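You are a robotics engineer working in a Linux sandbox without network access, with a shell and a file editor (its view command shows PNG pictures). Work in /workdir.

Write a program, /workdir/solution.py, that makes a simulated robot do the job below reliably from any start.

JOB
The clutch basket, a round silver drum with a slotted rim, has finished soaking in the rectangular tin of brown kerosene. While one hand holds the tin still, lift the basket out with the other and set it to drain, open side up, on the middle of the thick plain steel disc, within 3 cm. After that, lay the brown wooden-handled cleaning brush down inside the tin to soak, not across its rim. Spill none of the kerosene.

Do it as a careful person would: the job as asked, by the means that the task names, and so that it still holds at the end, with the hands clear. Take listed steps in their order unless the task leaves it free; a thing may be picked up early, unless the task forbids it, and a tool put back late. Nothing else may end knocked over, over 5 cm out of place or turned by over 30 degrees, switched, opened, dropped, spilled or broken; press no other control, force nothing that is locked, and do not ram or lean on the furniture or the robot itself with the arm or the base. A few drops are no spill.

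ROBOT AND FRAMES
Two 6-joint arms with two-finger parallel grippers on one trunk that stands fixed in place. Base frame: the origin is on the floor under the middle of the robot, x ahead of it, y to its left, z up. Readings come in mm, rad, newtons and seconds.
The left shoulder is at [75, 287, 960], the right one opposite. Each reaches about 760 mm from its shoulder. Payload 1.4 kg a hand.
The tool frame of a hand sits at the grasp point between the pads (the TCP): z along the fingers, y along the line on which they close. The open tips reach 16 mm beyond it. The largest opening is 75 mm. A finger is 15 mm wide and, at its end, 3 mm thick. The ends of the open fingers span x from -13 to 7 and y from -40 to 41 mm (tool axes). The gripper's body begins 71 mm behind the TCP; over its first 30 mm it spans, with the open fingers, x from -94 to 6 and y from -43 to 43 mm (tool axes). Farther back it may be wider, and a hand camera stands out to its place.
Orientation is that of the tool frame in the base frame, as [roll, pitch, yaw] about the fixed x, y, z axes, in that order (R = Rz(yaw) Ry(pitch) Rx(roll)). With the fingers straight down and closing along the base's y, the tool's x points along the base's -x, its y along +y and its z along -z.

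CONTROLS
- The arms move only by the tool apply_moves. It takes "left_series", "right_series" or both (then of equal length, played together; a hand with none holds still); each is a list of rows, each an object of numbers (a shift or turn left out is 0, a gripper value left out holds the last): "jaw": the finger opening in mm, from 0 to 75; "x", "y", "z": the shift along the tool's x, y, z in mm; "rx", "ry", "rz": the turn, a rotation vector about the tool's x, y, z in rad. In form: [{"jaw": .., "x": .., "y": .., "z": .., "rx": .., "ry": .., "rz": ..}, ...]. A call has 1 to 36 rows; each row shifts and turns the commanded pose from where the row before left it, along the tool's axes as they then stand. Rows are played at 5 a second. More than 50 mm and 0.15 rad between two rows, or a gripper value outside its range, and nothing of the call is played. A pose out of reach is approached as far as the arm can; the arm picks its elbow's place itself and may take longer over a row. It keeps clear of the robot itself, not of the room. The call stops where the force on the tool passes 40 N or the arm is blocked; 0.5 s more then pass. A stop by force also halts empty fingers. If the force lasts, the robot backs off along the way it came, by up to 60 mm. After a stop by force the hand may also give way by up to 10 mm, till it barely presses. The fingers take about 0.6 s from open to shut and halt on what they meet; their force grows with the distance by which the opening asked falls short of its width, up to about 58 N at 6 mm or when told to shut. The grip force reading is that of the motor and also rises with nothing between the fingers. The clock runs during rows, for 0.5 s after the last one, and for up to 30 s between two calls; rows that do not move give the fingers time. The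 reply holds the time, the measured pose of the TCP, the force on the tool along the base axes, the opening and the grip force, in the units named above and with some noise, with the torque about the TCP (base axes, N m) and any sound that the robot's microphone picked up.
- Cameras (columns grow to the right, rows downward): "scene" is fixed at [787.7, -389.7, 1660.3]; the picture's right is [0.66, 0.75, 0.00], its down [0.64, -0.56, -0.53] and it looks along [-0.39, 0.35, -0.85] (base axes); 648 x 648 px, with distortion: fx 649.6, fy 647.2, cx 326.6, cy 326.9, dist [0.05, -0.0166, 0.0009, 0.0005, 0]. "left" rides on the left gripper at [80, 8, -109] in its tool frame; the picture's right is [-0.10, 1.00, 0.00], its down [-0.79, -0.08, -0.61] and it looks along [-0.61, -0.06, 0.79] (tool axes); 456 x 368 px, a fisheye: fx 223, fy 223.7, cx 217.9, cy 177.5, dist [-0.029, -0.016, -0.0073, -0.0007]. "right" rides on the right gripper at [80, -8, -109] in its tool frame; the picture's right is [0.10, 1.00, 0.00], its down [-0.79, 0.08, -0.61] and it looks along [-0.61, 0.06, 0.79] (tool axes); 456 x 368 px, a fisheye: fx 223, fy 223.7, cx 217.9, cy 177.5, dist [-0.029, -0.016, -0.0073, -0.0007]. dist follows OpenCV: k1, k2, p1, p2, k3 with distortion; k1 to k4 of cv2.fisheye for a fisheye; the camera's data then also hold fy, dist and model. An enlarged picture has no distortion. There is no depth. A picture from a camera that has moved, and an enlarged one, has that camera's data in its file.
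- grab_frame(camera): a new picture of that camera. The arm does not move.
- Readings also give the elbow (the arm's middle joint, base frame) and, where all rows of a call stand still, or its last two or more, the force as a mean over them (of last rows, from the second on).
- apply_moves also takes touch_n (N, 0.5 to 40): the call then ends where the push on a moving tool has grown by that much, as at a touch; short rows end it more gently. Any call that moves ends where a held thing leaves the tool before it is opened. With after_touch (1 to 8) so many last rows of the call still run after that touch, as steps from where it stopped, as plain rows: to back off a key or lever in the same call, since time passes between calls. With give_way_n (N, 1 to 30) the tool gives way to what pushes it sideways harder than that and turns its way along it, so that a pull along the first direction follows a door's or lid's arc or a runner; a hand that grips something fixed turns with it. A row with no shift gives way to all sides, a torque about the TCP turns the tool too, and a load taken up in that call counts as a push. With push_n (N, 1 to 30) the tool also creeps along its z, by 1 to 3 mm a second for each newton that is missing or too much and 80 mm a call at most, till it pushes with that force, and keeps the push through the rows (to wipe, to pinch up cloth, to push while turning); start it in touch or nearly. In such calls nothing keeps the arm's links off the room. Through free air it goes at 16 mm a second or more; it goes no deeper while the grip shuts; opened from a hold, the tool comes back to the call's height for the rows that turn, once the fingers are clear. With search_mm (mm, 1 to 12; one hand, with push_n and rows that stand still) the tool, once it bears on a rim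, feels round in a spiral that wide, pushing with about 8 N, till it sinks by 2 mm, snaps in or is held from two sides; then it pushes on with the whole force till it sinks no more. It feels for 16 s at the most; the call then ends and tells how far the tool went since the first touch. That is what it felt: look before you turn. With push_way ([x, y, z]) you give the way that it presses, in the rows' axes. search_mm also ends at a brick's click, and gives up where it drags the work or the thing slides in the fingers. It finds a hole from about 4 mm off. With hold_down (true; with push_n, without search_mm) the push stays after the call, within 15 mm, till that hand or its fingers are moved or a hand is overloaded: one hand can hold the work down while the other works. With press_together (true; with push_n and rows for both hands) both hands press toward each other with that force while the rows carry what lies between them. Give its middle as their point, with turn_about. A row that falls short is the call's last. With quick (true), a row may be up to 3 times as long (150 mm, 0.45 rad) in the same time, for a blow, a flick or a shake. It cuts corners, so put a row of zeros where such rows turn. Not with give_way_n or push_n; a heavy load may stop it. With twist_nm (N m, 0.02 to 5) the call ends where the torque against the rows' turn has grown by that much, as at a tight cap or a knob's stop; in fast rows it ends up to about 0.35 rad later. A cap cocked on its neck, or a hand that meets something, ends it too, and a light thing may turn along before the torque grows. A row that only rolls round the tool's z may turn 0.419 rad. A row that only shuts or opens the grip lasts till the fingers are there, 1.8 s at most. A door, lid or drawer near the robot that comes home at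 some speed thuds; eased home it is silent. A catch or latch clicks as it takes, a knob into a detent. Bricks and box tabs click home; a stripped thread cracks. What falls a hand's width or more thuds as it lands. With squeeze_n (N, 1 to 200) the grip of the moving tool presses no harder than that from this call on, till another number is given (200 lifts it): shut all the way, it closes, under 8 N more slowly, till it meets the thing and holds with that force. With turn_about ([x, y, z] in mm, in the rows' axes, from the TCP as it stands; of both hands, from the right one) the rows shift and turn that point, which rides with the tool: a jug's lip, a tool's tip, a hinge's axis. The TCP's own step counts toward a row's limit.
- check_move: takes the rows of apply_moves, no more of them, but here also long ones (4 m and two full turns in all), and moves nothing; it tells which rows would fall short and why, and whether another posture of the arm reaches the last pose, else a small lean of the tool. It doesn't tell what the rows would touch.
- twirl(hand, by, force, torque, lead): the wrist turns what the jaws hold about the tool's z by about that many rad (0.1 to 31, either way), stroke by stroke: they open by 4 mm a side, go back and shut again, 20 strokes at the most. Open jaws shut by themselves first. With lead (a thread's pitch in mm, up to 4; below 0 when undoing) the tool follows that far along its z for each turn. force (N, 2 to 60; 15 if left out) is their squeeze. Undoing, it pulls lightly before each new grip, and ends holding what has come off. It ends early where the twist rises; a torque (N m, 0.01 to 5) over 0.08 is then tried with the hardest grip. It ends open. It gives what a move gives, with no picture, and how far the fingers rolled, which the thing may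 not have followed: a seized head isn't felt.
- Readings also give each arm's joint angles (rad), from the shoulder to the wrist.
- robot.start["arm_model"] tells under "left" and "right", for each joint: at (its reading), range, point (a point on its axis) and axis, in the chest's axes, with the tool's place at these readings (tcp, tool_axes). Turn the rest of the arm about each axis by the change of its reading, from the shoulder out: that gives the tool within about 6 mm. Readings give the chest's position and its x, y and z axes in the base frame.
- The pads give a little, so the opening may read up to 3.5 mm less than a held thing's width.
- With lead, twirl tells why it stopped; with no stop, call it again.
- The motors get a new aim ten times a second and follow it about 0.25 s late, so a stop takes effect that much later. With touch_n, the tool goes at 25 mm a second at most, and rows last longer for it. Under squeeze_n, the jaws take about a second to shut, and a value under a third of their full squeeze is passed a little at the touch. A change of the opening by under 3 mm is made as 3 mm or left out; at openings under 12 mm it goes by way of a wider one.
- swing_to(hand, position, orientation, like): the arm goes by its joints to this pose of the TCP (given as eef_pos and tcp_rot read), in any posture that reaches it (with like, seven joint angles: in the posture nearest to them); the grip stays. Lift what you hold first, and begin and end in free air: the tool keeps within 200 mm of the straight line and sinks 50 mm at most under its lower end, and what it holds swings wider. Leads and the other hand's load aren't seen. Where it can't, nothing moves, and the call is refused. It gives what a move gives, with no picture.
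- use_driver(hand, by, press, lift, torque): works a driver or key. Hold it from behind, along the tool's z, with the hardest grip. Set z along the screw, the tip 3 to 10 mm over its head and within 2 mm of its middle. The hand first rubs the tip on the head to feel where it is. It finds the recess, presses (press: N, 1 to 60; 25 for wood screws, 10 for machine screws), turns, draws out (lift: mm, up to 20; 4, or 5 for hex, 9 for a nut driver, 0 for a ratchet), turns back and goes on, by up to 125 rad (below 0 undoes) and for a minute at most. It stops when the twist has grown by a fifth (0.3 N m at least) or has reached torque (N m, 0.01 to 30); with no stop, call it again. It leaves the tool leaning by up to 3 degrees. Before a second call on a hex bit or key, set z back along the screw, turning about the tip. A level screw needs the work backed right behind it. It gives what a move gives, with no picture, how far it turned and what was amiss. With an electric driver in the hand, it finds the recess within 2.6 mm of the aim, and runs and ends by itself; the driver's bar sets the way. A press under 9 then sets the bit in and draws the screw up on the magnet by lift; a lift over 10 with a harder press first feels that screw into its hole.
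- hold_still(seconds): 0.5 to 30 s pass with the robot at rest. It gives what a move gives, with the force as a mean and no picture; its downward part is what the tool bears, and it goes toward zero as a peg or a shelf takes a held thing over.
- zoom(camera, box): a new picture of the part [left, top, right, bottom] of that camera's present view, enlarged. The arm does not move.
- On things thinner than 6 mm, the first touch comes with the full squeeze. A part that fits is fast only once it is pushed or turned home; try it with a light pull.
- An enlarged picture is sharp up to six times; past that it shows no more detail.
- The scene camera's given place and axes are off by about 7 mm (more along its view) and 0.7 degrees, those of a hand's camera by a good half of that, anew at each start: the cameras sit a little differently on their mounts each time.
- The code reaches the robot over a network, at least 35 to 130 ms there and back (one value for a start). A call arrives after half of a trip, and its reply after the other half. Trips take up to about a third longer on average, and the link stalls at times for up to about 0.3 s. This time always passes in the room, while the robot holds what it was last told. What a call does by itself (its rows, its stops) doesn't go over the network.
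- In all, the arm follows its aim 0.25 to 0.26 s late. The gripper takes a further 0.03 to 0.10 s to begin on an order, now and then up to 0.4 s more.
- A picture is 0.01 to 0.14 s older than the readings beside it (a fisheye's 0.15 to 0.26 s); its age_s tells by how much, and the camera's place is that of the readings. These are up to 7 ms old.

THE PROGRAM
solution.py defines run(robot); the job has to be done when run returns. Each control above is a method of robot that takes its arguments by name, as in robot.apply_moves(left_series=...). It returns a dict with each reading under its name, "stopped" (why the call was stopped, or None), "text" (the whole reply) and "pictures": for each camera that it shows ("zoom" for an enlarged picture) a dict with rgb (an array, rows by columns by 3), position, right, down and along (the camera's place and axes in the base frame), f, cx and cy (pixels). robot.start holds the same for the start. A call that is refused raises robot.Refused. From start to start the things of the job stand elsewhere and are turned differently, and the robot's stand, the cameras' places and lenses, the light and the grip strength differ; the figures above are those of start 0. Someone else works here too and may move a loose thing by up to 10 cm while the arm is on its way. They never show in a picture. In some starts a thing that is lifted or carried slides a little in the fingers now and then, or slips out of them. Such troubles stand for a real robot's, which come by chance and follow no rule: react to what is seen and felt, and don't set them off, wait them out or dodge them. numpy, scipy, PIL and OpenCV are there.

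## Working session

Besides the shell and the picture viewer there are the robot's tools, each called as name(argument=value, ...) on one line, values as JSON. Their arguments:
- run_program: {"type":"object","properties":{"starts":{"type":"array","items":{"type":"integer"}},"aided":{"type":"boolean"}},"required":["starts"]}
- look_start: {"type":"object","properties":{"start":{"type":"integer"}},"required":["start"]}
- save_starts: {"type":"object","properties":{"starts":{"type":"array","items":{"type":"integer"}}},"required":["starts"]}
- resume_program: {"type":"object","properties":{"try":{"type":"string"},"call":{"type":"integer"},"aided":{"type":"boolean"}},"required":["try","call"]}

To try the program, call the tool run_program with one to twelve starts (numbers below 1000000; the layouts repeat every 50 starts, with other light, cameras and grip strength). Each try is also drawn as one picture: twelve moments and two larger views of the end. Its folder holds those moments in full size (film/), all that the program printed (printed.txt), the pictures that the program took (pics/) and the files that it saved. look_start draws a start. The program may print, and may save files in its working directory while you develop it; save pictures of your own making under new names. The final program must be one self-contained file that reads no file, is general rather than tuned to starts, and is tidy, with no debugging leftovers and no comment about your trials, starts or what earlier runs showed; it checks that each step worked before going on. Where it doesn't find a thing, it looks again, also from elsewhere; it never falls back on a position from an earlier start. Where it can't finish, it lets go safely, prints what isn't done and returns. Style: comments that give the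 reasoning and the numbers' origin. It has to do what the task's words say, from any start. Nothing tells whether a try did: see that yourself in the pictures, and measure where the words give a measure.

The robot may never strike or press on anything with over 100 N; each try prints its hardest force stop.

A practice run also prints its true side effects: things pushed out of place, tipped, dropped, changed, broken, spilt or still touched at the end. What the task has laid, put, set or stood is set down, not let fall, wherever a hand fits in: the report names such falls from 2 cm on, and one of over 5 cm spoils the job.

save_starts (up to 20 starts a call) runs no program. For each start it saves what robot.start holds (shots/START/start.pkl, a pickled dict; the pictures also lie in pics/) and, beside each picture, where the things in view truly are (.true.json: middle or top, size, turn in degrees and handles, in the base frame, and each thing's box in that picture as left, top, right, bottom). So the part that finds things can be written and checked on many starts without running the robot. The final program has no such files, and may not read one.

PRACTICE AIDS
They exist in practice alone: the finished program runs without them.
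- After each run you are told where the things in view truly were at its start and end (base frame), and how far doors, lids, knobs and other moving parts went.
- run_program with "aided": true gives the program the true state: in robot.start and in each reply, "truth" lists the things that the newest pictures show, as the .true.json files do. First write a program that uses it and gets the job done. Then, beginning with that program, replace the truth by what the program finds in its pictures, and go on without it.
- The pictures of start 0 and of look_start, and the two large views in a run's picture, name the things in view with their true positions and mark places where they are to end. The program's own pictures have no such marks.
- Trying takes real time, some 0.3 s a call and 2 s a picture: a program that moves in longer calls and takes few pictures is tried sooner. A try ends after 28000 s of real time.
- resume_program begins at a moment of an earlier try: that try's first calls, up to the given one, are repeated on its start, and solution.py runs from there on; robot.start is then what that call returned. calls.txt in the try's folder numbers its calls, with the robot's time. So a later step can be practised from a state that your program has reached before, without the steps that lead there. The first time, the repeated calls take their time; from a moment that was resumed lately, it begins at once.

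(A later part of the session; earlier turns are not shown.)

```bash
cd /workdir && cat src/20_vision.py
```

```text
# --------------------------------------------------------------------------------- seeing

RIDGE, BRIGHT, ANY = range(3)   # a thin bright line; an edge bright on its inner side; any edge
# Points on a thing's edges, their outward normals, the kind of edge, and whether it is seen
# always (0), only from behind (-1) or only from the front (1).
Shape = namedtuple("Shape", "points normals kinds facing")
# How well a shape fits (0 to 1), its pose, and the true pose of the hand that saw it.
Sighting = namedtuple("Sighting", "merit pose tool")
# How a thing can come to rest: its top's height, its pitch, what it is on or in if that is not
# the bench, and by how much it must fit better than the usual ways to be believed.
Rest = namedtuple("Rest", "height pitch support handicap", defaults=(0, None, 0))
MISHAP = 0.1


def make_shape(rows):
    points, normals, kinds, facing = map(np.array, zip(*rows))
    return Shape(points.astype(float), normals.astype(float), kinds, facing)


def radial(degrees):
    return np.array([np.cos(np.radians(degrees)), np.sin(np.radians(degrees)), 0.0])


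def tin_shape():
    rows, (a, b), corner = [], TIN_HALF, 9.0
    for sign in (-1, 1):
        rows += [((sign * a, y, 0), (sign, 0, 0), RIDGE, 0)
                 for y in np.linspace(corner - b, b - corner, 25)]
        rows += [((x, sign * b, 0), (0, sign, 0), RIDGE, 0)
                 for x in np.linspace(corner - a, a - corner, 21)]
    for out in map(radial, (45, 135, 225, 315)):
        rows.append((np.sign(out) * (a - corner, b - corner, 0) + corner * out, out, RIDGE, 0))
    return make_shape(rows)


def basket_shape():
    """The tabs' tops. Only their far edges count: a near one has the tab's side behind it."""
    rows, (inner, outer) = [], TAB_RADII
    for tab in TAB_ANGLES:
        for out in map(radial, tab + np.array([-6, 0, 6])):
            rows += [(outer * out, out, BRIGHT, -1), (inner * out, -out, BRIGHT, -1)]
        for sign, z in itertools.product((-1, 1), (0, -2)):
            end = tab + 8.5 * sign
            rows.append((radial(end) * (inner + outer) / 2 + (0, 0, z), radial(end + 90 * sign),
                         BRIGHT, -1))
    # The dark bore in the hub tells the basket from the disc, which is as wide as its rim.
    rows += [(10.5 * out - (0, 0, 19), -out, BRIGHT, 0) for out in map(radial, range(0, 360, 30))]
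    return make_shape(rows)


def disc_shape():
    return make_shape([(DISC_RADIUS * out, out, BRIGHT, 0) for out in map(radial, range(0, 360, 5))])


def brush_shape():
    """Outline of handle and ferrule: the upper edge all round, the lower one where it shows."""
    rows = []
    for profile, top in ((HANDLE_PROFILE, 0), (FERRULE_PROFILE, 1)):
        for (a, b), side in itertools.product(zip(profile, profile[1:]), (-1, 1)):
            length = np.linalg.norm(b - a)
            out = np.array([a[1] - b[1], side * (b[0] - a[0]), 0]) / length
            count = int(length / 4) + 1
            for part in (np.arange(count) + 0.5) / count:
                x, y = a + (b - a) * part
                rows += [((x, side * y, top), out, ANY, 0),
                         ((x, side * y, -top - HANDLE_THICKNESS), out, ANY, 1)]
    # The hanging hole and the ferrule's two bright bands fix the place along the brush.
    rows += [(2.8 * out - (73.4, 0, 0), -out, BRIGHT, 0) for out in map(radial, range(0, 360, 45))]
    rows += [((x, y, 2.2), (1, 0, 0), RIDGE, 0) for x in (50.3, 74) for y in np.linspace(-24, 24, 9)]
    return make_shape(rows)


def spread(level=0.0, height=0.0, tilt=0.0, yaw=0.0):
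    """How far a pose may be off (mm and degrees). Each column is a nudge of one deviation."""
    return np.diag([level, level, height, *np.radians([tilt, tilt, yaw])])


class View:
    """A picture with its camera. A hand's camera is put where that hand truly is."""

    def __init__(self, picture, hand=None):
        self.picture, self.hand = picture, hand
        self.camera = shift(*picture["position"])
        self.camera[:3, :3] = np.transpose([picture[k] for k in ("right", "down", "along")])
        self.tool, self.doubt = self.camera, spread(height=7)   # the scene camera's error
        rgb = picture["rgb"].astype(np.float32)
        # In logarithms an edge's strength does not depend on the light or the colour cast.
        self.colour = cv2.GaussianBlur(np.log(rgb + 20), (0, 0), 0.7)
        self.open = np.ones(rgb.shape[:2], np.uint8)
        if hand:
            self.tool, self.doubt = hand.pose, hand.doubt
            self.camera = hand.pose @ inverse(hand.read) @ self.camera
            self.hide_gripper()
        self.open = cv2.erode(self.open, np.ones((7, 7)), borderValue=0)

    def hide(self, points):
        """Leave out what lies behind the hull of these points."""
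        outline = cv2.convexHull(self.project(points).round().astype(np.int32))
        cv2.fillConvexPoly(self.open, outline, 0)

    def hide_gripper(self):
        """Leave out the fisheye's black corners, the fingers and the gripper's body."""
        rows, columns = np.indices(self.open.shape)
        self.open[np.hypot(columns - self.picture["cx"], rows - self.picture["cy"])
                  > 0.99 * self.picture["f"]] = 0
        spheres = hand_spheres(self.hand.opening)
        finger = spheres[spheres[:, 2] > -70, :3]
        self.hide(place(self.tool, spheres[(spheres[:, 2] < -70) & (spheres[:, 0] < 10), :3]))
        for side in (-1, 1):
            outer = finger[finger[:, 1] * side > 0]
            pad = outer * (1, 0, 1) + (0, side * self.hand.opening / 2, 0)
            self.hide(place(self.tool, np.r_[outer, pad]))

    def project(self, points):
        picture = self.picture
        x, y, z = np.moveaxis((points - self.camera[:3, 3]) @ self.camera[:3, :3], -1, 0)
        if picture.get("model") == "fisheye":
            radius = np.hypot(x, y) + 1e-9
            theta = np.minimum(np.arctan2(radius, z), 1.3)      # the polynomial folds back later
            scale = theta * np.polyval([*picture["dist"][::-1], 1], theta ** 2) / radius
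            x, y = x * scale, y * scale
        else:
            x, y = x / np.maximum(z, 1), y / np.maximum(z, 1)
            k1, k2, p1, p2, k3 = picture.get("dist", np.zeros(5))
            square = np.minimum(x * x + y * y, 1.5)
            scale = np.polyval([k3, k2, k1, 1], square)
            x, y = (x * scale + 2 * p1 * x * y + p2 * (square + 2 * x * x),
                    y * scale + 2 * p2 * x * y + p1 * (square + 2 * y * y))
        return np.stack([picture["f"] * x + picture["cx"],
                         picture.get("fy", picture["f"]) * y + picture["cy"]], -1)

    def shows(self, points, tin=None):
        """Which points are in the picture and hidden neither by the gripper nor by the tin."""
        shown = sample(self.open, self.project(points), cv2.BORDER_CONSTANT) > 0
        if tin is not None:
            # Follow the sight line up to the rim's height: it must not pass through a wall.
            sight = self.camera[:3, 3] - points
            part = np.clip((tin[2, 3] + 2 - points[..., 2]) / np.maximum(sight[..., 2], 1), 0, 1)
            inside = beside_tin(tin, points)[0] < 0
            for share in (0.33, 0.67, 1):
                level = beside_tin(tin, points + sight * (share * part)[..., None])[0]
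                shown &= (part == 0) | np.where(inside, level < -3, level > 3)
        return shown


def sample(image, pixels, border=cv2.BORDER_REPLICATE):
    grid = np.float32(pixels).reshape(-1, pixels.shape[-2], 2)
    values = cv2.remap(image, grid, None, cv2.INTER_LINEAR, borderMode=border)
    return values.reshape(pixels.shape[:-1] + image.shape[2:])


def edge_responses(colour_at):
    """Strength of each kind of edge, from the colours at offsets (px) along its normal."""
    def grey(colour):
        return (colour[..., 1] + colour[..., 2]) / 2    # kerosene is dark in green and blue
    change = colour_at(-1) - colour_at(1)
    step = grey(change)
    flanks = np.maximum(grey(colour_at(-2.5)), grey(colour_at(2.5)))
    # On the far side the rim is barely brighter than the wall; the step behind it helps there.
    ridge = 1.5 * (grey(colour_at(0)) - flanks) + 0.25 * np.abs(step)
    # Brown wood can be as bright as the grey bench: red against blue tells them apart.
    tinted = 0.6 * np.abs(step) + 1.5 * np.abs(change[..., 0] - change[..., 2])
    return ridge, step, tinted


def find_edges(view, pixels, across, kinds, reach):
    """Offset (px) and strength (0 to 1) of the best edge within reach across each point."""
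    offsets = np.arange(-reach, reach + 0.1, 0.5)
    response = np.choose(kinds[:, None], edge_responses(
        lambda k: sample(view.colour, pixels[:, None] + (offsets + k)[:, None] * across[:, None])))
    response = response * np.exp(-0.5 * (offsets / (1.2 * reach)) ** 2)
    rows, peak = np.arange(len(pixels)), np.clip(response.argmax(1), 1, len(offsets) - 2)
    a, b, c = (response[rows, peak + k] for k in (-1, 0, 1))
    fraction = np.clip((c - a) / np.maximum(2 * (2 * b - a - c), 1e-6), -1, 1)
    return offsets[peak] + 0.5 * fraction, np.clip(b / 0.3, 0, 1)


def track(view, shape, guess, doubt, amounts, tin):
    """Pull a shape onto the picture's edges, looking less far in each round.

    A nudge of the thing and one about the TCP, for the hand's error, are both solved for, in
    amounts of their doubts. These decide which of the two takes up what is seen.
    """
    tcp, score, seen = view.tool[:3, 3], 0.0, 0.0
    for reach in (12, 9, 6, 4, 3, 2, 2):
        nudges = doubt @ amounts
        pose = nudge(nudge(guess, nudges[:6], guess[:3, 3]), nudges[6:], tcp)
        points, normals = place(pose, shape.points), shape.normals @ pose[:3, :3].T
        sight = view.camera[:3, 3] - points
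        front = (sight * normals).sum(1) / np.linalg.norm(sight, axis=1)
        turned_to_us = shape.facing * (front - 0.1) >= 0
        used = turned_to_us & view.shows(points, tin)
        seen = used.sum() / turned_to_us.sum()
        if used.sum() < 12:
            return amounts, 0.0, 0.0
        points, normals = points[used], normals[used]
        pixels = view.project(points)
        slopes = np.stack([view.project(points + axis) - pixels for axis in np.eye(3)], -1)
        along = np.einsum("nij,nj->ni", slopes, np.cross(normals, pose[:3, 2]))
        across = along[:, ::-1] * (1, -1) / (np.linalg.norm(along, axis=1)[:, None] + 1e-9)
        gain = np.einsum("ni,nij->nj", across, slopes)
        outward = np.where((gain * normals).sum(1) < 0, -1, 1)[:, None]
        across, gain = across * outward, gain * outward
        offsets, strength = find_edges(view, pixels, across, shape.kinds[used], reach)
        jacobian = np.c_[gain, np.cross(points - pose[:3, 3], gain),
                         gain, np.cross(points - tcp, gain)] @ doubt
        step = np.zeros(len(amounts))
        for _ in range(4):
            # Stray edges lose their weight; neighbouring points are not independent, hence / 3.
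            misses = offsets - jacobian @ step
            weights = strength / (1 + (4 * misses / reach) ** 2) ** 2 / max(0.7, reach / 4) ** 2 / 3
            step = np.linalg.solve(jacobian.T @ (jacobian * weights[:, None]) + np.eye(len(step)),
                                   jacobian.T @ (weights * offsets) - amounts)
        amounts = amounts + step
        score = np.mean(strength * np.exp(-(offsets - jacobian @ step) ** 2))
    return amounts, score, seen


def fit(view, shape, guess, thing_doubt, tin=None, tries=1):
    """Best of some tracks from scattered starts. Straying far from the guess costs merit."""
    doubt = block_diag(thing_doubt, view.doubt)
    scatter = np.random.default_rng(0).normal(size=(tries, doubt.shape[1])) * 0.7
    scatter[0] = 0
    sightings = []
    for start in scatter:
        amounts, score, seen = track(view, shape, guess, doubt, start, tin)
        nudges = doubt @ amounts
        hand_error = nudge(np.eye(4), nudges[6:], view.tool[:3, 3])
        sightings.append(Sighting(score * np.sqrt(seen) - 0.002 * amounts @ amounts,
                                  nudge(guess, nudges[:6], guess[:3, 3]),
                                  inverse(hand_error) @ view.tool))
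    return best_of(sightings)


def best_of(sightings):
    return max(sightings, key=lambda sighting: sighting.merit)


def search(view, shape, height, yaws, area, tin, count):
    """Likeliest poses of a level thing with its top at this height, anywhere in the area.

    The picture is redrawn as seen from above on that level, where the outline has its true
    size; its edges then vote for each place on a 2.5 mm grid and each yaw.
    """
    cell = 2.5
    margin = int(np.linalg.norm(shape.points, axis=1).max() / cell) + 2
    (x0, x1), (y0, y1) = area
    xs = x0 + cell * np.arange(-margin, (x1 - x0) // cell + margin, 0.5)
    ys = y0 + cell * np.arange(-margin, (y1 - y0) // cell + margin, 0.5)
    plane = np.stack([*np.meshgrid(xs, ys), np.full((len(ys), len(xs)), height)], -1)
    top = sample(view.colour, view.project(plane))
    shown = view.shows(plane[::2, ::2], tin)
    grid = np.moveaxis(np.indices(top.shape[:2], np.float32)[::-1], 0, -1)
    responses = [edge_responses(lambda k: sample(top, grid + np.float32(k * radial(way)[:2])))
                 for way in range(0, 360, 20)]
    votes = {}
    for way, kind in itertools.product(range(18), set(shape.kinds)):
        # Taking off the response along the edge keeps clutter from voting for everything.
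        along = np.maximum(responses[(way + 4) % 18][kind], responses[(way + 14) % 18][kind])
        strength = np.clip((responses[way][kind] - np.maximum(along, 0)) / 0.25, 0, 1)
        strength = cv2.dilate(np.float32(strength), np.ones((5, 5)))[::2, ::2]
        votes[way, kind] = np.where(shown, strength, np.float32(0.25))
    level = shape.points[:, 2] > -1
    rows, columns = np.subtract(shown.shape, 2 * margin)
    best, best_yaw = np.zeros((rows, columns), np.float32), np.zeros((rows, columns))
    for yaw in yaws:
        steps = np.rint(place(turn(z=yaw), shape.points[level]) / cell).astype(int) + margin
        normals = place(turn(z=yaw), shape.normals[level])
        ways = np.rint(np.degrees(np.arctan2(normals[:, 1], normals[:, 0])) / 20).astype(int) % 18
        total = sum(votes[way, kind][j:j + rows, i:i + columns]
                    for (i, j, _), way, kind in zip(steps, ways, shape.kinds[level]))
        best_yaw[total > best] = yaw
        best = np.maximum(best, total)
    poses = []
    for _ in range(count):
        j, i = np.unravel_index(best.argmax(), best.shape)
        poses.append(shift(x0 + i * cell, y0 + j * cell, height) @ turn(z=best_yaw[j, i]))
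        cv2.circle(best, (int(i), int(j)), 8, 0, -1)
    return poses


class Thing:
    """A thing of the job: what it looks like, and its pose as last seen (None when lost)."""

    def __init__(self, name, shape, rests, period, sure, bulk=None):
        self.name, self.shape, self.rests = name, shape, rests
        self.period = period            # it looks the same after a turn by so many degrees
        self.sure = sure                # a merit that clutter does not reach
        self.bulk = bulk                # for what is carried: points whose hull holds all of it
        self.pose = None

    def spot(self, view, area, tin):
        """The best sighting of the thing: on the bench within an area, or on another thing."""
        facing = 0 if self.pose is None else heading(self.pose)
        yaws = facing + np.arange(-self.period / 2, self.period / 2, 4)
        sightings = []
        for height, pitch, support, handicap in self.rests:
            if support and support.pose is None:
                continue
            where = around(support.pose, 60) if support else area
            guesses = [(pose, 2) for pose in search(view, self.shape, height, yaws, where, tin, 6)]
            if self.pose is not None and (not support or apart(self.pose, support.pose) < 60):
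                guesses.append((shift(*self.pose[:2, 3], height) @ turn(z=facing), 20))
            # What leans or floats does so at no exact angle.
            doubt = spread(8, 4, 3, 3) if abs(pitch) > 2 else spread(level=8, yaw=3)
            for guess, tries in guesses:
                sighting = fit(view, self.shape, guess @ turn(y=pitch), doubt, tin, tries)
                sightings.append(sighting._replace(merit=sighting.merit - handicap))
        best = best_of(sightings)
        if self.bulk is not None and best.merit < self.sure + 0.1:
            # A dropped thing may lean in any way.
            loose = fit(view, self.shape, best.pose, spread(8, 12, 8, 3), tin, tries=20)
            return best_of([best, loose._replace(merit=loose.merit - MISHAP)])
        return best


def job_things():
    ring = np.array([radial(way) for way in range(0, 360, 20)])
    basket_bulk = np.r_[ring * (TAB_RADII[1] + 3), ring * (BASKET_RADIUS + 3) - (0, 0, BASKET_HEIGHT)]
    brush_bulk = np.r_[BRUSH_OUTLINE, BRUSH_OUTLINE - (0, 0, BRUSH_HEIGHT)]
    rim, disc_top = BENCH_Z + TIN_HEIGHT, BENCH_Z + DISC_HEIGHT
    tin = Thing("tin", tin_shape(), [Rest(rim)], 180, 0.35)
    disc = Thing("disc", disc_shape(), [Rest(disc_top)], 1, 0.45)
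    basket_rests = [Rest(BENCH_Z + TIN_FLOOR + BASKET_HEIGHT), Rest(disc_top + BASKET_HEIGHT, 0, disc)]
    brush_rests = [Rest(BENCH_Z + BRUSH_HEIGHT, -1),        # the ferrule lifts its head a little
                   Rest(BENCH_Z + 27, -7, tin),             # soaking: the head floats
                   Rest(rim + BRUSH_HEIGHT, 0, tin, MISHAP),                # across the rim
                   Rest(rim - 15, 22, tin, MISHAP), Rest(rim - 32, -21, tin, MISHAP)]   # one end on it
    return (tin, Thing("basket", basket_shape(), basket_rests, 30, 0.33, basket_bulk),
            disc, Thing("brush", brush_shape(), brush_rests, 360, 0.45, brush_bulk))
```

```bash
cd /workdir && cat src/30_hand.py
```

```text
# ----------------------------------------------------------------------------------- arms

class Hand:
    """One arm with its gripper and camera. Poses going in and out are true poses.

    The motors' readings are some mm and degrees off; the camera measures that error (see
    correct), and the hand takes it into account. The soft joints trail their command by their
    friction and their load, so each joint is commanded that far ahead.
    """

    JOINTS = [0, 1, 3, 4, 5, 6]             # the third of the seven readings is not a joint
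    # About 80 % of how far each joint trails in free motion: falling short is mended by one
    # more step the same way, while overshooting means crossing the whole dead band again.
    FRICTION = np.radians([0.15, 0.6, 0.35, 0.35, 0.28, 0.28])
    MOST_LOAD = 0.14                        # rad; about twice what the basket weighs the wrist down
    # rad: the elbow at full stretch, and the bends that leave 4 and 25 mm of reach in hand.
    ELBOW_STRETCHED, ELBOW_TIGHT, ELBOW_EASY = 0.27, 0.45, 0.85

    def __init__(self, robot, name):
        self.robot, self.name = robot, name
        self.side = 1 if name == "left" else -1
        start, model = robot.start, robot.start["arm_model"][name]
        chest = shift(*start["chest position"])
        chest[:3, :3] = np.transpose(start["chest axes"])
        self.model_angles = np.array(model["at"])[self.JOINTS]
        self.limits = np.array(model["range"])[self.JOINTS].T + [[0.01], [-0.01]]
        self.limits[0, 2] = self.ELBOW_STRETCHED
        self.pivots = place(chest, model["point"])[self.JOINTS]
        self.axes = (np.array(model["axis"]) @ chest[:3, :3].T)[self.JOINTS]
        tool = shift(*model["tcp"])
        tool[:3, :3] = Rotation.from_matrix(np.transpose(model["tool_axes"])).as_matrix()
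        self.model_tool = chest @ tool
        self.offset = np.zeros(3)           # true minus read position, base axes
        self.twist = np.zeros(3)            # the same for the orientation, by wrist joint
        self.doubt = spread(5, 7, 3, 3)     # how far the true pose may still be off
        self.load = np.zeros(6)             # how far gravity holds each joint off its command
        self.idle_load = self.load          # the same with empty fingers
        self.shut = False
        self.carried = None                 # the thing in the fingers
        self.held = np.eye(4)               # its pose in the tool frame
        self.way_back = []                  # poses that lead back to where it was taken from
        self.take_readings(start)
        self.command = self.read

    def take_readings(self, reply):
        self.read = shift(*reply[self.name + "_eef_pos"])
        self.read[:3, :3] = Rotation.from_euler("xyz", reply[self.name + "_tcp_rot"]).as_matrix()
        self.opening = reply[self.name + "_opening"]
        seed = np.array(reply[self.name + "_joint angles"])[self.JOINTS]
        self.angles = self.solve(self.read, seed)[0]

    def wrist_axes(self, pose):
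        """The wrist turns across the arm's plane, along the fingers, and square to both."""
        across = np.cross((0, 0, 1), pose[:3, 3] - self.pivots[0])
        across /= np.linalg.norm(across)
        return np.c_[across, pose[:3, 2], np.cross(across, pose[:3, 2])]

    def error(self, read):
        return np.r_[self.offset, self.wrist_axes(read) @ self.twist]

    @property
    def pose(self):
        return nudge(self.read, self.error(self.read), self.read[:3, 3])

    def correct(self, true_pose):
        error = difference(self.read, true_pose)
        self.offset, self.twist = error[:3], np.linalg.solve(self.wrist_axes(self.read), error[3:])
        self.doubt = spread(2, 4, 1, 1)     # what a change of posture or load adds again

    def as_read(self, pose):
        roughly = nudge(pose, -self.error(pose), pose[:3, 3])
        return nudge(pose, -self.error(roughly), pose[:3, 3])

    def forward(self, angles):
        """Tool pose at these joint angles, and its Jacobian."""
        link, pivots, axes = np.eye(4), [], []
        for pivot, axis, angle in zip(self.pivots, self.axes, angles - self.model_angles):
            pivots.append(place(link, pivot))
            axes.append(link[:3, :3] @ axis)
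            joint = spin(axis * angle)
            joint[:3, 3] = pivot - joint[:3, :3] @ pivot
            link = link @ joint
        tool = link @ self.model_tool
        return tool, np.c_[np.cross(axes, tool[:3, 3] - pivots), axes].T

    def solve(self, pose, angles):
        """Joint angles for a pose as read, by damped least squares, and the mm they miss it by."""
        weights = np.array([1, 1, 1, 200, 200, 200.0])      # a turn counts at the hand's length
        for _ in range(25):
            tool, jacobian = self.forward(angles)
            error = difference(tool, pose) * weights
            if np.linalg.norm(error) < 0.1:
                break
            jacobian = jacobian * weights[:, None]
            step = np.linalg.solve(jacobian.T @ jacobian + 20 * np.eye(6), jacobian.T @ error)
            angles = np.clip(angles + step / max(1, np.abs(step).max() / 0.5), *self.limits)
        return angles, np.linalg.norm(error)

    def ease(self, pose):
        """1 for a pose that leaves room for corrections, falling to 0 as the arm is stretched.

        It is 0, too, where a joint is within 5 degrees of its stop.
        """
        angles, short = self.solve(self.as_read(pose), self.model_angles)
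        spare = min((angles - self.limits[0]).min(), (self.limits[1] - angles).min())
        if short > 1 or spare < np.radians(5):
            return 0.0
        return np.interp(angles[2], (self.ELBOW_TIGHT, self.ELBOW_EASY), (0, 1))

    def over(self, pose, height=None):
        """A pose raised, by default clear of all things, and drawn back if the arm is too short."""
        height = max(0.0, CLEAR_Z - pose[2, 3]) if height is None else height
        most = 0.4 * (pose[2, 3] + height - BENCH_Z)        # less where things are near
        return max((shift(-back, 0, height) @ pose for back in np.linspace(0, most, 5)),
                   key=lambda above: min(self.ease(above), 0.6))

    def play(self, rows, **options):
        try:
            reply = self.robot.apply_moves(**{self.name + "_series": rows}, **options)
        except self.robot.Refused as refusal:
            raise Trouble(f"a move of the {self.name} hand was refused: {refusal}")
        self.take_readings(reply)
        if reply["stopped"] or "out of reach" in reply["text"]:
            self.command = self.read        # either makes the measured pose the commanded one
            raise Trouble(f"the {self.name} hand stopped short: {reply['stopped'] or 'out of reach'}")

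    def drive(self, goal, speed):
        """Take the command to a goal along a straight line, easing in and out."""
        start, way = self.command, difference(self.command, goal)
        # Five rows a second; easing makes the middle rows 1.5 times the mean, hence 0.095 rad
        # to stay under the limit of 0.15.
        count = int(max(np.linalg.norm(way[:3]) * 5 / speed, np.linalg.norm(way[3:]) / 0.095)) + 1
        parts = np.arange(count + 1) / count
        poses = [between(start, goal, part) for part in parts ** 2 * (3 - 2 * parts)]
        rows = []
        for a, b in zip(poses, poses[1:]):
            step = difference(a, b).reshape(2, 3) @ a[:3, :3]
            rows.append(dict(zip(("x", "y", "z", "rx", "ry", "rz"), map(float, step.ravel()))))
        rows.append({"x": 0.0})             # a still row lets the arm catch up before it is read
        for first in range(0, len(rows), 36):
            self.play(rows[first:first + 36])
        self.command = goal
        if self.carried and not self.grips():
            raise Trouble(f"the {self.carried.name} has left the fingers")

    def step_to(self, pose, speed):
        """One move with each joint commanded ahead; returns how far the joints then trail."""
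        goal, near = self.as_read(pose), self.angles
        for part in (0.25, 0.5, 0.75):
            near = self.solve(between(self.read, goal, part), near)[0]
        angles, short = self.solve(goal, near)
        if short > 10:
            raise OutOfReach(f"the {self.name} hand does not reach that far")
        way = np.clip((angles - near) / np.radians(0.03), -1, 1)
        aim = np.clip(angles + self.load + way * self.FRICTION, *self.limits)
        self.drive(self.forward(aim)[0], speed)
        return aim - self.angles

    def learn(self, lag):
        """In free air, what friction does not explain of a lag is load."""
        load = np.clip(self.load, lag - self.FRICTION, lag + self.FRICTION)
        self.load = np.clip(load, -self.MOST_LOAD, self.MOST_LOAD)

    def miss(self, pose):
        """Distance from a pose in mm; a turn counts as far as it moves the gripper's body."""
        return np.linalg.norm(difference(self.pose, pose) * [1, 1, 1, 100, 100, 100])

    def move(self, pose, speed=120, within=np.inf):
        """Go to a pose in free air, stepping again while it is missed by over `within` mm."""
        for _ in range(4):
            self.learn(self.step_to(pose, speed))
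            if self.miss(pose) < within:
                return
        if self.miss(pose) > 12:
            raise Trouble(f"the {self.name} hand does not get to where it is sent")

    def travel(self, pose, within=3):
        """Go up, across above everything on the bench, and down to a pose."""
        if apart(self.pose, pose) > 15 or angle(self.pose, pose) > 8:
            if self.pose[2, 3] < CLEAR_Z - 8:
                self.move(self.over(self.pose), within=8)
            swing = azimuth(pose) - azimuth(self.pose)
            if abs(swing) > 120:
                # The short way round might lead backward, through the wrist's stop.
                halfway = between(self.pose, self.over(pose), 0.5)
                halfway[:3, :3] = (turn(z=swing / 2) @ self.pose)[:3, :3]
                self.move(halfway)
            if pose[2, 3] < CLEAR_Z:
                self.move(self.over(pose))
        self.move(pose, within=within)

    def lower(self, pose):
        """Go down to a pose among things, in short steps, and stop if something is in the way.

        The arm gives about 0.4 N for each mm that it is held back: one step is 10 N at most.
        A second step to the same pose makes up for friction, but not for an obstacle.
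        """
        start = self.pose
        count = int(self.miss(pose) / 25) + 1
        for part in np.arange(1, count + 1) / count:
            goal, load = between(start, pose, part), self.load
            self.learn(self.step_to(goal, 60))
            if 9 < self.miss(goal) < 15:
                self.learn(self.step_to(goal, 60))
            if self.miss(goal) > 9:
                self.load = load
                raise Trouble(f"something is in the way of the {self.name} hand")
        if self.miss(pose) > 3:
            self.move(pose, 60, within=3)

    def touch_down(self, pose):
        """Go on down past a pose till something bears the hand; returns its height over the pose.

        The force reading is blurred by friction, but a soft arm that stays behind its aim
        by 5 mm is touching, and with only some 2 N.
        """
        for below in np.arange(pose[2, 3] - self.pose[2, 3] + 8, 21, 4):
            self.step_to(raised(pose, -below), 40)
            height = self.pose[2, 3] - pose[2, 3]
            if height + below > 5:
                return height
        raise Trouble(f"the {self.name} hand feels nothing under it")

    def jaws(self, opening, **options):
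        self.play([{"jaw": float(opening)}, {"x": 0.0}], **options)

    def grips(self):
        """Shut on nothing the opening reads about 0; the thinnest thing held reads 3 mm."""
        return self.opening > 1.5

    def grip(self, force, widest):
        self.idle_load, self.shut = self.load, True
        self.jaws(0, squeeze_n=force)
        if not self.grips() or self.opening > widest:
            raise Trouble(f"the {self.name} hand's grip missed (opening {self.opening:.0f} mm)")

    def release(self, opening):
        """Open. The lead for a load comes off first, or the freed hand would spring up."""
        if self.carried:
            self.carried, self.held, self.load = None, np.eye(4), self.idle_load
            self.step_to(self.pose, 40)
        self.jaws(opening)
        self.shut = False


@functools.lru_cache
def hand_spheres(opening):
    """The hand as spheres (x, y, z, radius) in the tool frame, for planning round the tin.

    The fingers are wedges: 3 mm thick at the tip and, as the hand camera shows them, 25 mm
    at the root. The camera is a 30 mm cube on a rod from the wrist.
    """
    spheres = []
    for z, back, thickness in ((14, -13, 3), (-5, -20, 6), (-25, -35, 11), (-46, -55, 18),
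                               (-67, -75, 25)):
        for x, y in itertools.product(np.linspace(back, 6, 4), (-1, 1)):
            spheres.append((x, y * (opening / 2 + thickness), z, 0))
    for x, y, z in itertools.product((-94, -44, 6), (-43, -20, 0, 20, 43), (-71, -86, -101)):
        spheres.append((x, y, z, 0))
    spheres += [(-44, 0, z, 36) for z in (-130, -170, -210)]
    spheres += [(x, 0, -109 - (80 - x) / 3, 8) for x in (0, 20, 40, 60)] + [(80, 0, -109, 26)]
    return np.array(spheres, float)


def room_round(tool, opening, tin):
    """Least gap to the tin's walls as the hand comes straight down to a pose.

    All but the fingers must also stay above the bench and out of the kerosene.
    """
    spheres = hand_spheres(opening)
    middles, radii = place(tool, spheres[:, :3]), spheres[:, 3]
    fingers = spheres[:, 2] > -70
    side = fingers * np.sign(beside_tin(tin, tool[:3, 3])[0])       # both on the TCP's side
    to_walls = min((tin_gap(tin, middles + (0, 0, up), side) - radii).min() for up in (0, 20, 40, 60))
    ground = BENCH_Z + KEROSENE_DEPTH * (beside_tin(tin, middles)[0] < 0)
    return min(to_walls, (middles[:, 2] - radii - ground)[~fingers].min())


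def room_between(tool, other_tool):
    """Least gap between two hands."""
    spheres = hand_spheres(30)
    gaps = place(tool, spheres[:, :3])[:, None] - place(other_tool, spheres[:, :3])
    return (np.linalg.norm(gaps, axis=2) - spheres[:, 3] - spheres[:, 3, None]).min()


def standing(tilt):
    """A tilted tool above the origin, with the lowest edge of its fingertips at height 0."""
    return raised(pointing(tilt), -place(pointing(tilt), [(-13, 0, 16), (7, 0, 16)])[:, 2].min())


def look_heights(tool, carrying):
    """Heights over a pose from which to look at it, on the way down.

    What is carried hides the place when it is any nearer. An empty hand looks again lower
    down, with its camera still 55 mm above the tin's rim, so that it sees in.
    """
    clear = CLEAR_Z - tool[2, 3]
    if carrying:
        return [max(55.0, clear)]
    low = max(40.0, BENCH_Z + TIN_HEIGHT + 55 - place(tool, (80, 0, -109))[2])
    return [max(low + 40, clear), low]
```

```bash
cd /workdir && cat src/40_job.py
```

```text
# ------------------------------------------------------------------------------- planning

# Openings in mm. The tin's wall and the tabs are under 5 mm thick and the handle is 22 mm wide,
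# which leaves 12 mm or more on each side; inside the tin the fingers only just let go.
WALL_OPENING, TAB_OPENING, HANDLE_OPENING, TIN_OPENING = 40, 30, 56, 30
BRUSH_DIP = 10                          # degrees; its head is then 35 mm lower than its end


def choose(hand, options, former=None):
    """The first pose of the best option (merit, pose, later poses) that the hand can follow.

    Merits count like mm of room. A stretched arm costs up to 10, and an option like the former
    choice gains 4, so that the hand does not waver between two that are about as good.
    """
    def rank(option):
        return option[0] + 4 * (former is not None and angle(option[1], former) < 10)
    best, best_merit = None, -np.inf
    eases = {}                          # many options share a pose, which is tried only once
    for merit, (_, first, *later) in sorted(((rank(option), option) for option in options),
                                            key=lambda ranked: -ranked[0]):
        if merit <= best_merit:
            break
        ease = 1.0
        for pose in (first, *later):
            if ease > 0 and id(pose) not in eases:
                eases[id(pose)] = hand.ease(pose)
                if pose is first and eases[id(pose)] > 0 and not hand.ease(hand.over(pose)):
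                    eases[id(pose)] = 0.0
            ease = min(ease, eases.get(id(pose), 0.0))
        if ease > 0 and merit - 10 * (1 - ease) > best_merit:
            best, best_merit = first, merit - 10 * (1 - ease)
    if best is None:
        raise OutOfReach(f"the {hand.name} hand does not reach that far")
    return best


def wall_grasps(tin):
    """Pinches of the tin's left wall, 20 mm short of its middle and 26 mm deep."""
    quarters = round(-heading(tin) / 90)
    wall = tin @ turn(z=90 * quarters) @ shift(-20, TIN_HALF[(quarters + 1) % 2], -10)
    return [(-tilt, wall @ pointing(tilt), raised(wall, 50) @ pointing(tilt))
            for tilt in range(10, 56, 3)]


def tab_pinches(basket, tin):
    """Pinches of one tab of the rim, fingertips on the basket's floor.

    The basket is wider than the jaws open, so it hangs from one side and only a deep grip
    keeps it level. The less the hand is tilted, the better its camera sees into the tin.
    """
    options = []
    for tab, facing, tilt in itertools.product(TAB_ANGLES, (90, -90), range(26, 57, 3)):
        pose = (basket @ turn(z=tab) @ shift(np.mean(TAB_RADII), 0, -TAB_HEIGHT) @ turn(z=facing)
                @ standing(tilt))
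        room = room_round(pose, TAB_OPENING, tin) if abs(azimuth(pose)) < 80 else 0
        if room > 2:
            options.append((min(room, 12) - 0.2 * lean(pose) - 0.03 * abs(azimuth(pose)), pose))
    return options


def basket_grasps(basket, disc, tin, other_tool):
    """Those pinches that pass the other hand, with a way to the disc."""
    options, (*_, halfway, top) = [], way_out(basket, tin)
    for merit, pose in tab_pinches(basket, tin):
        held = inverse(pose) @ basket
        lifted = halfway @ inverse(held)
        if min(room_between(pose, other_tool), room_between(lifted, other_tool)) > 20:
            # The scene camera may have seen the disc up to 25 mm too near.
            for farther in (0, 25):
                ends = disc_placings(top @ inverse(held), held, shift(farther) @ disc, tin)
                options += [(merit + farther / 5, pose, lifted, *end) for _, *end in ends]
    return options


def way_out(basket, tin):
    """Poses that take the basket up, level and clear of everything.

    It leaves the tin 15 mm right of the middle, to pass the other gripper's body. The first
    steps are short: the arm sags as it takes the weight and has to learn it.
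    """
    end = levelled(basket)
    end[2, 3] = CLEAR_Z + 6
    if beside_tin(tin, basket[:3, 3])[0] < 0:
        end[:2, 3] = tin[:2, 3] - (4, 15)
    way = []
    for part in (0.1, 0.25, 0.5, 0.75, 1):
        way.append(between(basket, end, part))
        way[-1][:2, 3] = between(basket, end, min(2 * part, 1))[:2, 3]
    return way


def disc_placings(tool, held, disc, tin):
    """Tool poses that stand the held basket on the middle of the disc, the less turned the better.

    The soft wrist swings 5 mm forward as the disc takes the weight, so they lie that far back.
    """
    on_disc = shift(*disc[:3, 3]) @ turn(z=heading(tool @ held)) @ shift(z=BASKET_HEIGHT)
    options = []
    for yaw in range(-60, 61, 20):
        pose = on_disc @ turn(z=yaw) @ inverse(held)
        pose = shift(*-5 * radial(azimuth(pose))) @ pose
        if room_round(pose, TAB_OPENING, tin) > 10:
            options.append((-0.2 * abs(yaw), pose, raised(pose, 50)))
    return options


def tin_placings(held, tin):
    """Ways into the tin for the held brush, the roomier the better; each begins at its entry.

    The brush (204 mm) goes into the tin (168 x 208 mm inside) only near a diagonal. It is held
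    head down and ends with its bristles 6 mm from a corner's walls and 3 mm over the floor.
    Tilted by over 40 degrees, the hand's camera would look past the tin.
    """
    inside, underside = TIN_HALF - 1.3, BRUSH_OUTLINE - (0, 0, BRUSH_HEIGHT)
    options = []
    for yaw, mirror, end in itertools.product((55, 58, 61), (1, -1), (0, 180)):
        slope = turn(z=end + mirror * yaw) @ turn(y=BRUSH_DIP)
        corner, outline = np.sign(slope[:2, 0]), place(slope, underside)
        toward_corner = outline[:, :2] * corner
        berth = shift(*corner * (inside - 6 - toward_corner.max(0)),
                      TIN_FLOOR + 3 - TIN_HEIGHT - outline[:, 2].min())
        pose = tin @ berth @ slope @ inverse(held)
        room = room_round(pose, TIN_OPENING, tin)
        if room > 1 and abs(azimuth(pose)) < 100 and lean(pose) < 40:
            handle_gap = (2 * inside - 6 - np.ptp(toward_corner, axis=0)).min()
            entry = shift(*-way_in(pose @ held).sum(0)) @ pose
            options.append((min(room, 8) + 0.7 * handle_gap, entry, raised(entry, 55), pose))
    return options


def way_in(brush):
    """The three shifts that take the dipped brush from its entry into its berth.

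    It enters well short of the corner, where only its head is below the rim. Going forward
    then takes the handle's end over the near wall, so each end has all of the slack in turn.
    The bristles may have met the corner by then and would jam there, so it draws back a little.
    """
    along = radial(heading(brush))
    return np.array([28 * along, -5 * along, (0, 0, -49)])


def bench_placings(held, tin):
    """Tool poses that lay the brush down left of the tin, turned for a grasp that fits into it.

    That is 480 mm ahead, where the wrist turns farthest either way. All rank below the tin.
    """
    options = []
    for y, yaw in itertools.product((260, 330), range(-115, -30, 15)):
        pose = shift(480, tin[1, 3] + y, BENCH_Z + BRUSH_HEIGHT) @ turn(z=yaw) @ inverse(held)
        if abs(azimuth(pose)) < 120 and room_round(pose, HANDLE_OPENING, tin) > 15:
            options.append((-0.1 * abs(yaw + 55) - 0.02 * y, pose))
    return options


def handle_grasps(brush, tin):
    """Grasps across the brush's handle, with a way into the tin or else to a better place.

    Only a hand that faces along the brush, with the right tilt, gets down into the tin. The
    hand may come at the handle askew where it must: the closing jaws turn the light brush.
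    """
    options = []
    for x, facing, tilt in itertools.product((-30, -40, -50, -20), (0, 180), (8, 14, 20, 26, 31, 36, 41, 47)):
        spot, tool = shift(x, 0, -BRUSH_HEIGHT), turn(z=facing) @ standing(tilt)
        held = inverse(spot @ tool)
        ends = tin_placings(held, tin) + bench_placings(held, tin)
        for skew in (0, -15, 15, -30, 30, -40, 40):
            pose = brush @ spot @ turn(z=skew) @ tool
            swings_free = skew == 0 or tin_gap(tin, place(pose @ held, BRUSH_OUTLINE)).min() > 15
            if abs(azimuth(pose)) < 120 and swings_free and room_round(pose, HANDLE_OPENING, tin) > 4:
                # The handle is widest at -30 mm, and the camera sees the brush best at 26 degrees.
                merit = -0.015 * skew ** 2 - 0.05 * abs(x + 30) - 0.007 * (tilt - 26) ** 2
                options += [(merit + end_merit, pose, *end) for end_merit, *end in ends]
    return options


# -------------------------------------------------------------------------------- the job

class Job:
    """The left hand holds the tin and lays the brush in; the right hand moves the basket."""

    def __init__(self, robot):
        self.robot = robot
        self.left, self.right = Hand(robot, "left"), Hand(robot, "right")
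        self.tin, self.basket, self.disc, self.brush = job_things()

    # Looking

    def picture(self, camera):
        return self.robot.grab_frame(camera=camera)["pictures"][camera]

    def view(self, hand, picture):
        """The view of a hand's camera, less what the thing in its fingers hides."""
        view = View(picture, hand)
        if hand.carried:
            view.hide(place(hand.pose @ hand.held, hand.carried.bulk))
        return view

    def spot(self, thing, view, area):
        return thing.spot(view, area, None if thing is self.tin else self.tin.pose)

    def at_tin(self, thing):
        return self.tin.pose is not None and beside_tin(self.tin.pose, thing.pose[:3, 3])[0] < 0

    def recognise(self, hand, thing, picture):
        """Seek a thing up to 130 mm from where it was last seen: someone may have moved it."""
        sighting = self.spot(thing, self.view(hand, picture), around(thing.pose, 130))
        if sighting.merit > thing.sure:
            hand.correct(sighting.tool)
            thing.pose = sighting.pose
        return sighting.merit > thing.sure

    def look(self, hand, thing):
        """See a thing anew from close by, and with it the hand's own error."""
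        picture = self.picture(hand.name)
        if hand.carried:
            self.see_held(hand, picture)
        if thing is not self.tin and self.at_tin(thing):
            self.recognise(hand, self.tin, picture)     # its wide rim shows that error best
        if not self.recognise(hand, thing, picture):
            thing.pose = None
            raise Trouble(f"the {thing.name} is not where it was seen")

    def see_held(self, hand, picture):
        """Measure how the carried thing lies: it can slide along the pads and swivel on them."""
        view = View(picture, hand)
        axes = hand.pose[:3, :3]
        view.doubt = block_diag(axes, axes) * [5, 3, 5, *np.radians([1.5, 4, 1.5])]
        sighting = fit(view, hand.carried.shape, hand.pose @ hand.held, spread(), self.tin.pose, 40)
        if sighting.merit > 0.25:           # low, as the fingers hide half of it
            hand.held = inverse(sighting.tool) @ sighting.pose

    def survey(self, hand):
        """Views of the bench: from the scene camera, then with the hand at other places."""
        yield View(self.picture("scene"))
        for x, y, z in ((330, 330, 1000), (330, 100, 1000), (450, 100, 930), (470, 350, 930)):
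            hand.travel(shift(x, hand.side * y, z) @ pointing(5), within=np.inf)
            yield self.view(hand, self.picture(hand.name))
            yield View(self.picture("scene"))

    def need(self, hand, *things):
        """Look all over the bench for those things that are not yet found, or lost."""
        for thing in things:
            if thing.pose is None:
                sightings = (self.spot(thing, view, WORK_AREA) for view in self.survey(hand))
                # The whole bench holds more clutter than one spot, so more merit is asked for.
                found = (seen.pose for seen in sightings if seen.merit > thing.sure + 0.07)
                thing.pose = next(found, None)
            if thing.pose is None:
                raise Trouble(f"the {thing.name} is nowhere to be seen")

    # Moving

    def come_over(self, hand, thing, plan):
        """Come down toward a planned pose at a thing, looking at each stage; returns the pose.

        Each look gives a new plan. If that differs by much, the hand starts again from above.
        """
        goal = choose(hand, plan())
        heights = look_heights(goal, hand.carried)
        for _ in range(8):
            hand.travel(hand.over(goal, heights.pop(0)))
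            self.look(hand, thing)
            former, goal = goal, choose(hand, plan(), goal)
            if apart(goal, former) > 15 or angle(goal, former) > 8:
                heights = look_heights(goal, hand.carried)
            if not heights:
                return goal
        raise Trouble(f"the {thing.name} is seen somewhere else at each look")

    def pick(self, hand, thing, grasp, widest, feel):
        """Grip just above what the fingertips feel under them: the height seen is 4 mm unsure.

        Both things are held far from their middle, so it takes the full squeeze.
        """
        up = thing.pose[:3, 2]
        if lean(thing.pose) > 10:
            hand.lower(shift(*35 * up) @ grasp)
        hand.lower(shift(*6 * up) @ grasp)
        if feel:
            grasp = raised(grasp, hand.touch_down(grasp) + 1)
        hand.step_to(grasp, 40)
        hand.grip(200, widest)
        hand.carried, hand.held = thing, inverse(hand.pose) @ thing.pose
        hand.way_back = [grasp]

    def let_go(self, hand, opening):
        """Open, and draw back to see how the thing has come to rest."""
        thing = hand.carried
        thing.pose = hand.pose @ hand.held
        hand.release(opening)
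        hand.move(raised(hand.pose, 40), 60)        # straight up while among walls or tabs
        hand.move(hand.over(hand.pose), 80, within=5)
        self.look(hand, thing)

    def set_down(self, hand, goal, opening):
        hand.lower(raised(goal, 10))
        hand.touch_down(goal)
        self.let_go(hand, opening)

    def put_back(self, hand):
        """Return the carried thing by the way that it was lifted."""
        hand.travel(hand.way_back[0])
        for pose in hand.way_back[1:-1]:
            hand.lower(pose)
        self.set_down(hand, hand.way_back[-1], TAB_OPENING)

    # The basket

    def hold_tin(self):
        hand = self.left
        self.need(hand, self.tin)
        hand.jaws(WALL_OPENING)
        grasp = self.come_over(hand, self.tin, lambda: wall_grasps(self.tin.pose))
        hand.lower(grasp)
        hand.grip(20, widest=9)             # 20 N hold the thin wall without bending it
        return True

    def basket_on_disc(self):
        basket, disc = self.basket.pose, self.disc.pose
        # 20 mm, as 10 of the 30 mm allowed are kept for what the cameras get wrong.
        return apart(basket, disc) < 20 and abs(basket[2, 3] - disc[2, 3] - BASKET_HEIGHT) < 8

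    def centre_basket(self):
        """A basket that has fallen against the right wall leaves no room for a finger there.

        The left hand slides it back by its free side.
        """
        hand, basket = self.left, self.basket
        self.leave_tin()
        self.need(hand, basket)
        hand.jaws(TAB_OPENING)
        grasp = self.come_over(hand, basket, lambda: tab_pinches(basket.pose, self.tin.pose))
        self.pick(hand, basket, grasp, widest=10, feel=lean(basket.pose) < 10)
        with contextlib.suppress(Trouble):      # however far it gets, it stays in the tin
            hand.move(shift(*self.tin.pose[:2, 3] - basket.pose[:2, 3]) @ grasp, 30, within=5)
        self.let_go(hand, TAB_OPENING)
        return apart(basket.pose, self.tin.pose) < 15

    def lift_basket(self):
        hand, basket = self.right, self.basket
        self.need(hand, self.disc, basket)
        if self.at_tin(basket) and not self.left.shut:
            self.achieve(self.left, self.hold_tin, tries=4)
        hand.jaws(TAB_OPENING)
        try:
            grasp = self.come_over(hand, basket, lambda: basket_grasps(
                basket.pose, self.disc.pose, self.tin.pose, self.left.pose))
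        except OutOfReach:
            if not self.at_tin(basket) or apart(basket.pose, self.tin.pose) < 10:
                raise
            self.clear(hand)
            self.achieve(self.left, self.centre_basket, tries=3)
            return
        if self.basket_on_disc():
            return
        # A basket that leans after a fall would slide away under a touch.
        self.pick(hand, basket, grasp, widest=10, feel=lean(basket.pose) < 10)
        *way, top = [pose @ inverse(hand.held) for pose in way_out(basket.pose, self.tin.pose)]
        for pose in (*way, hand.over(top, 0)):
            hand.move(pose, 60, within=4)
            hand.way_back.insert(0, pose)
        if self.at_tin(basket):
            self.robot.hold_still(seconds=2)        # the kerosene runs off into the tin

    def drain_basket(self):
        hand, disc = self.right, self.disc
        if not hand.carried:
            self.lift_basket()
        if hand.carried:
            self.need(hand, disc)
            goal = self.come_over(hand, disc, lambda: disc_placings(
                hand.pose, hand.held, disc.pose, self.tin.pose))
            self.set_down(hand, goal, TAB_OPENING)
            # The basket hides a disc that is right under it; one that was moved shows beside it.
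            view = View(self.picture(hand.name), hand)
            view.hide(place(self.basket.pose, self.basket.bulk))
            sighting = self.spot(disc, view, around(disc.pose, 130))
            if sighting.merit > disc.sure:
                disc.pose = sighting.pose
        return self.basket_on_disc()

    def leave_tin(self):
        hand = self.left
        hand.release(WALL_OPENING)
        hand.move(hand.over(hand.pose), 80, within=5)
        self.need(hand, self.tin)
        self.look(hand, self.tin)
        return True

    # The brush

    def brush_in_tin(self):
        """Whether both ends of the brush are inside the walls and well below the rim."""
        ends = place(self.brush.pose, [(HANDLE_PROFILE[0, 0], 0, 0), (FERRULE_PROFILE[1, 0], 0, 0)])
        level, height = beside_tin(self.tin.pose, ends)
        return level.max() < 10 and height.max() < -15

    def lift_brush(self):
        hand, brush = self.left, self.brush
        hand.jaws(HANDLE_OPENING)
        grasp = self.come_over(hand, brush, lambda: handle_grasps(brush.pose, self.tin.pose))
        if self.brush_in_tin():
            return
        self.pick(hand, brush, grasp, widest=32, feel=brush.pose[2, 3] < BENCH_Z + 20)
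        # The jaws have turned the handle straight and drawn it into their middle.
        skew = (azimuth(hand.pose) - heading(brush.pose) + 90) % 180 - 90
        gripped = shift(inverse(hand.held)[0, 3])
        hand.held = hand.held @ gripped @ turn(z=skew) @ inverse(gripped)
        hand.held[1, 3] = 0
        hand.move(hand.over(hand.way_back[0]), 80, within=5)
        hand.way_back.insert(0, hand.pose)
        self.see_held(hand, self.picture(hand.name))

    def lay_brush(self):
        """Into the tin; if this grasp does not allow that, onto the bench to be taken anew."""
        hand, tin = self.left, self.tin
        try:
            entry = self.come_over(hand, tin, lambda: tin_placings(hand.held, tin.pose))
        except OutOfReach:
            goal = choose(hand, bench_placings(hand.held, tin.pose))
            hand.travel(hand.over(goal))
            self.set_down(hand, goal, HANDLE_OPENING)
            return
        forward, back, down = way_in(entry @ hand.held)
        hand.lower(entry)
        hand.step_to(shift(*forward) @ entry, 30)
        came = forward * (difference(entry, hand.pose)[:3] @ forward) / (forward @ forward)
        hand.step_to(shift(*came + back) @ entry, 30)
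        hand.lower(shift(*came + back + down) @ entry)
        self.let_go(hand, TIN_OPENING)

    def soak_brush(self):
        hand = self.left
        self.need(hand, self.tin)
        if not hand.carried:
            self.need(hand, self.brush)
            if not self.brush_in_tin():
                self.lift_brush()
        if hand.carried:
            self.lay_brush()
        return self.brush_in_tin()

    # Trying, and giving up

    def achieve(self, hand, step, tries):
        """Repeat a step till it reports its goal met; each try goes on from how things are."""
        reason = "it did not end where it should"
        for _ in range(tries):
            try:
                if step():
                    return
            except Trouble as trouble:
                reason = str(trouble)
                print(f"Trying again: {reason}")
                self.back_off(hand)
                if hand.carried and isinstance(trouble, OutOfReach):
                    with contextlib.suppress(Trouble):
                        self.put_back(hand)         # so that it can be grasped another way
        raise Trouble(reason)

    def back_off(self, hand):
        """Rise clear, keeping what is still carried. What has slipped out lies about below."""
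        dropped = None if hand.grips() else hand.carried
        with contextlib.suppress(Trouble):
            if dropped:
                dropped.pose = hand.pose @ hand.held
            if dropped or hand.shut and not hand.carried:
                hand.release(min(hand.opening + 25, 75))
            hand.move(hand.over(hand.pose), 80, within=8)
        if dropped:
            with contextlib.suppress(Trouble):
                self.look(hand, dropped)

    def clear(self, hand):
        """Put back what is still carried, let go, and take the hand out of the way."""
        with contextlib.suppress(Trouble):
            if hand.carried:
                self.put_back(hand)
        with contextlib.suppress(Trouble):
            if hand.shut:
                hand.release(WALL_OPENING)
            hand.travel(shift(280, hand.side * 220, 1010) @ pointing(0), within=np.inf)


def run(robot):
    job = Job(robot)
    left_to_do = "the basket is not on the disc and the brush is not in the tin"
    try:
        job.need(job.left, job.tin, job.brush)
        job.need(job.right, job.disc, job.basket)
        job.achieve(job.right, job.drain_basket, tries=7)
        left_to_do = "the brush is not in the tin"
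        job.clear(job.right)
        job.achieve(job.left, job.leave_tin, tries=3)
        job.achieve(job.left, job.soak_brush, tries=9)
        print("Done: the basket drains on the disc and the brush soaks in the tin.")
    except Trouble as trouble:
        print(f"Not done: {left_to_do} ({trouble}).")
        job.clear(job.right)
    job.clear(job.left)
```

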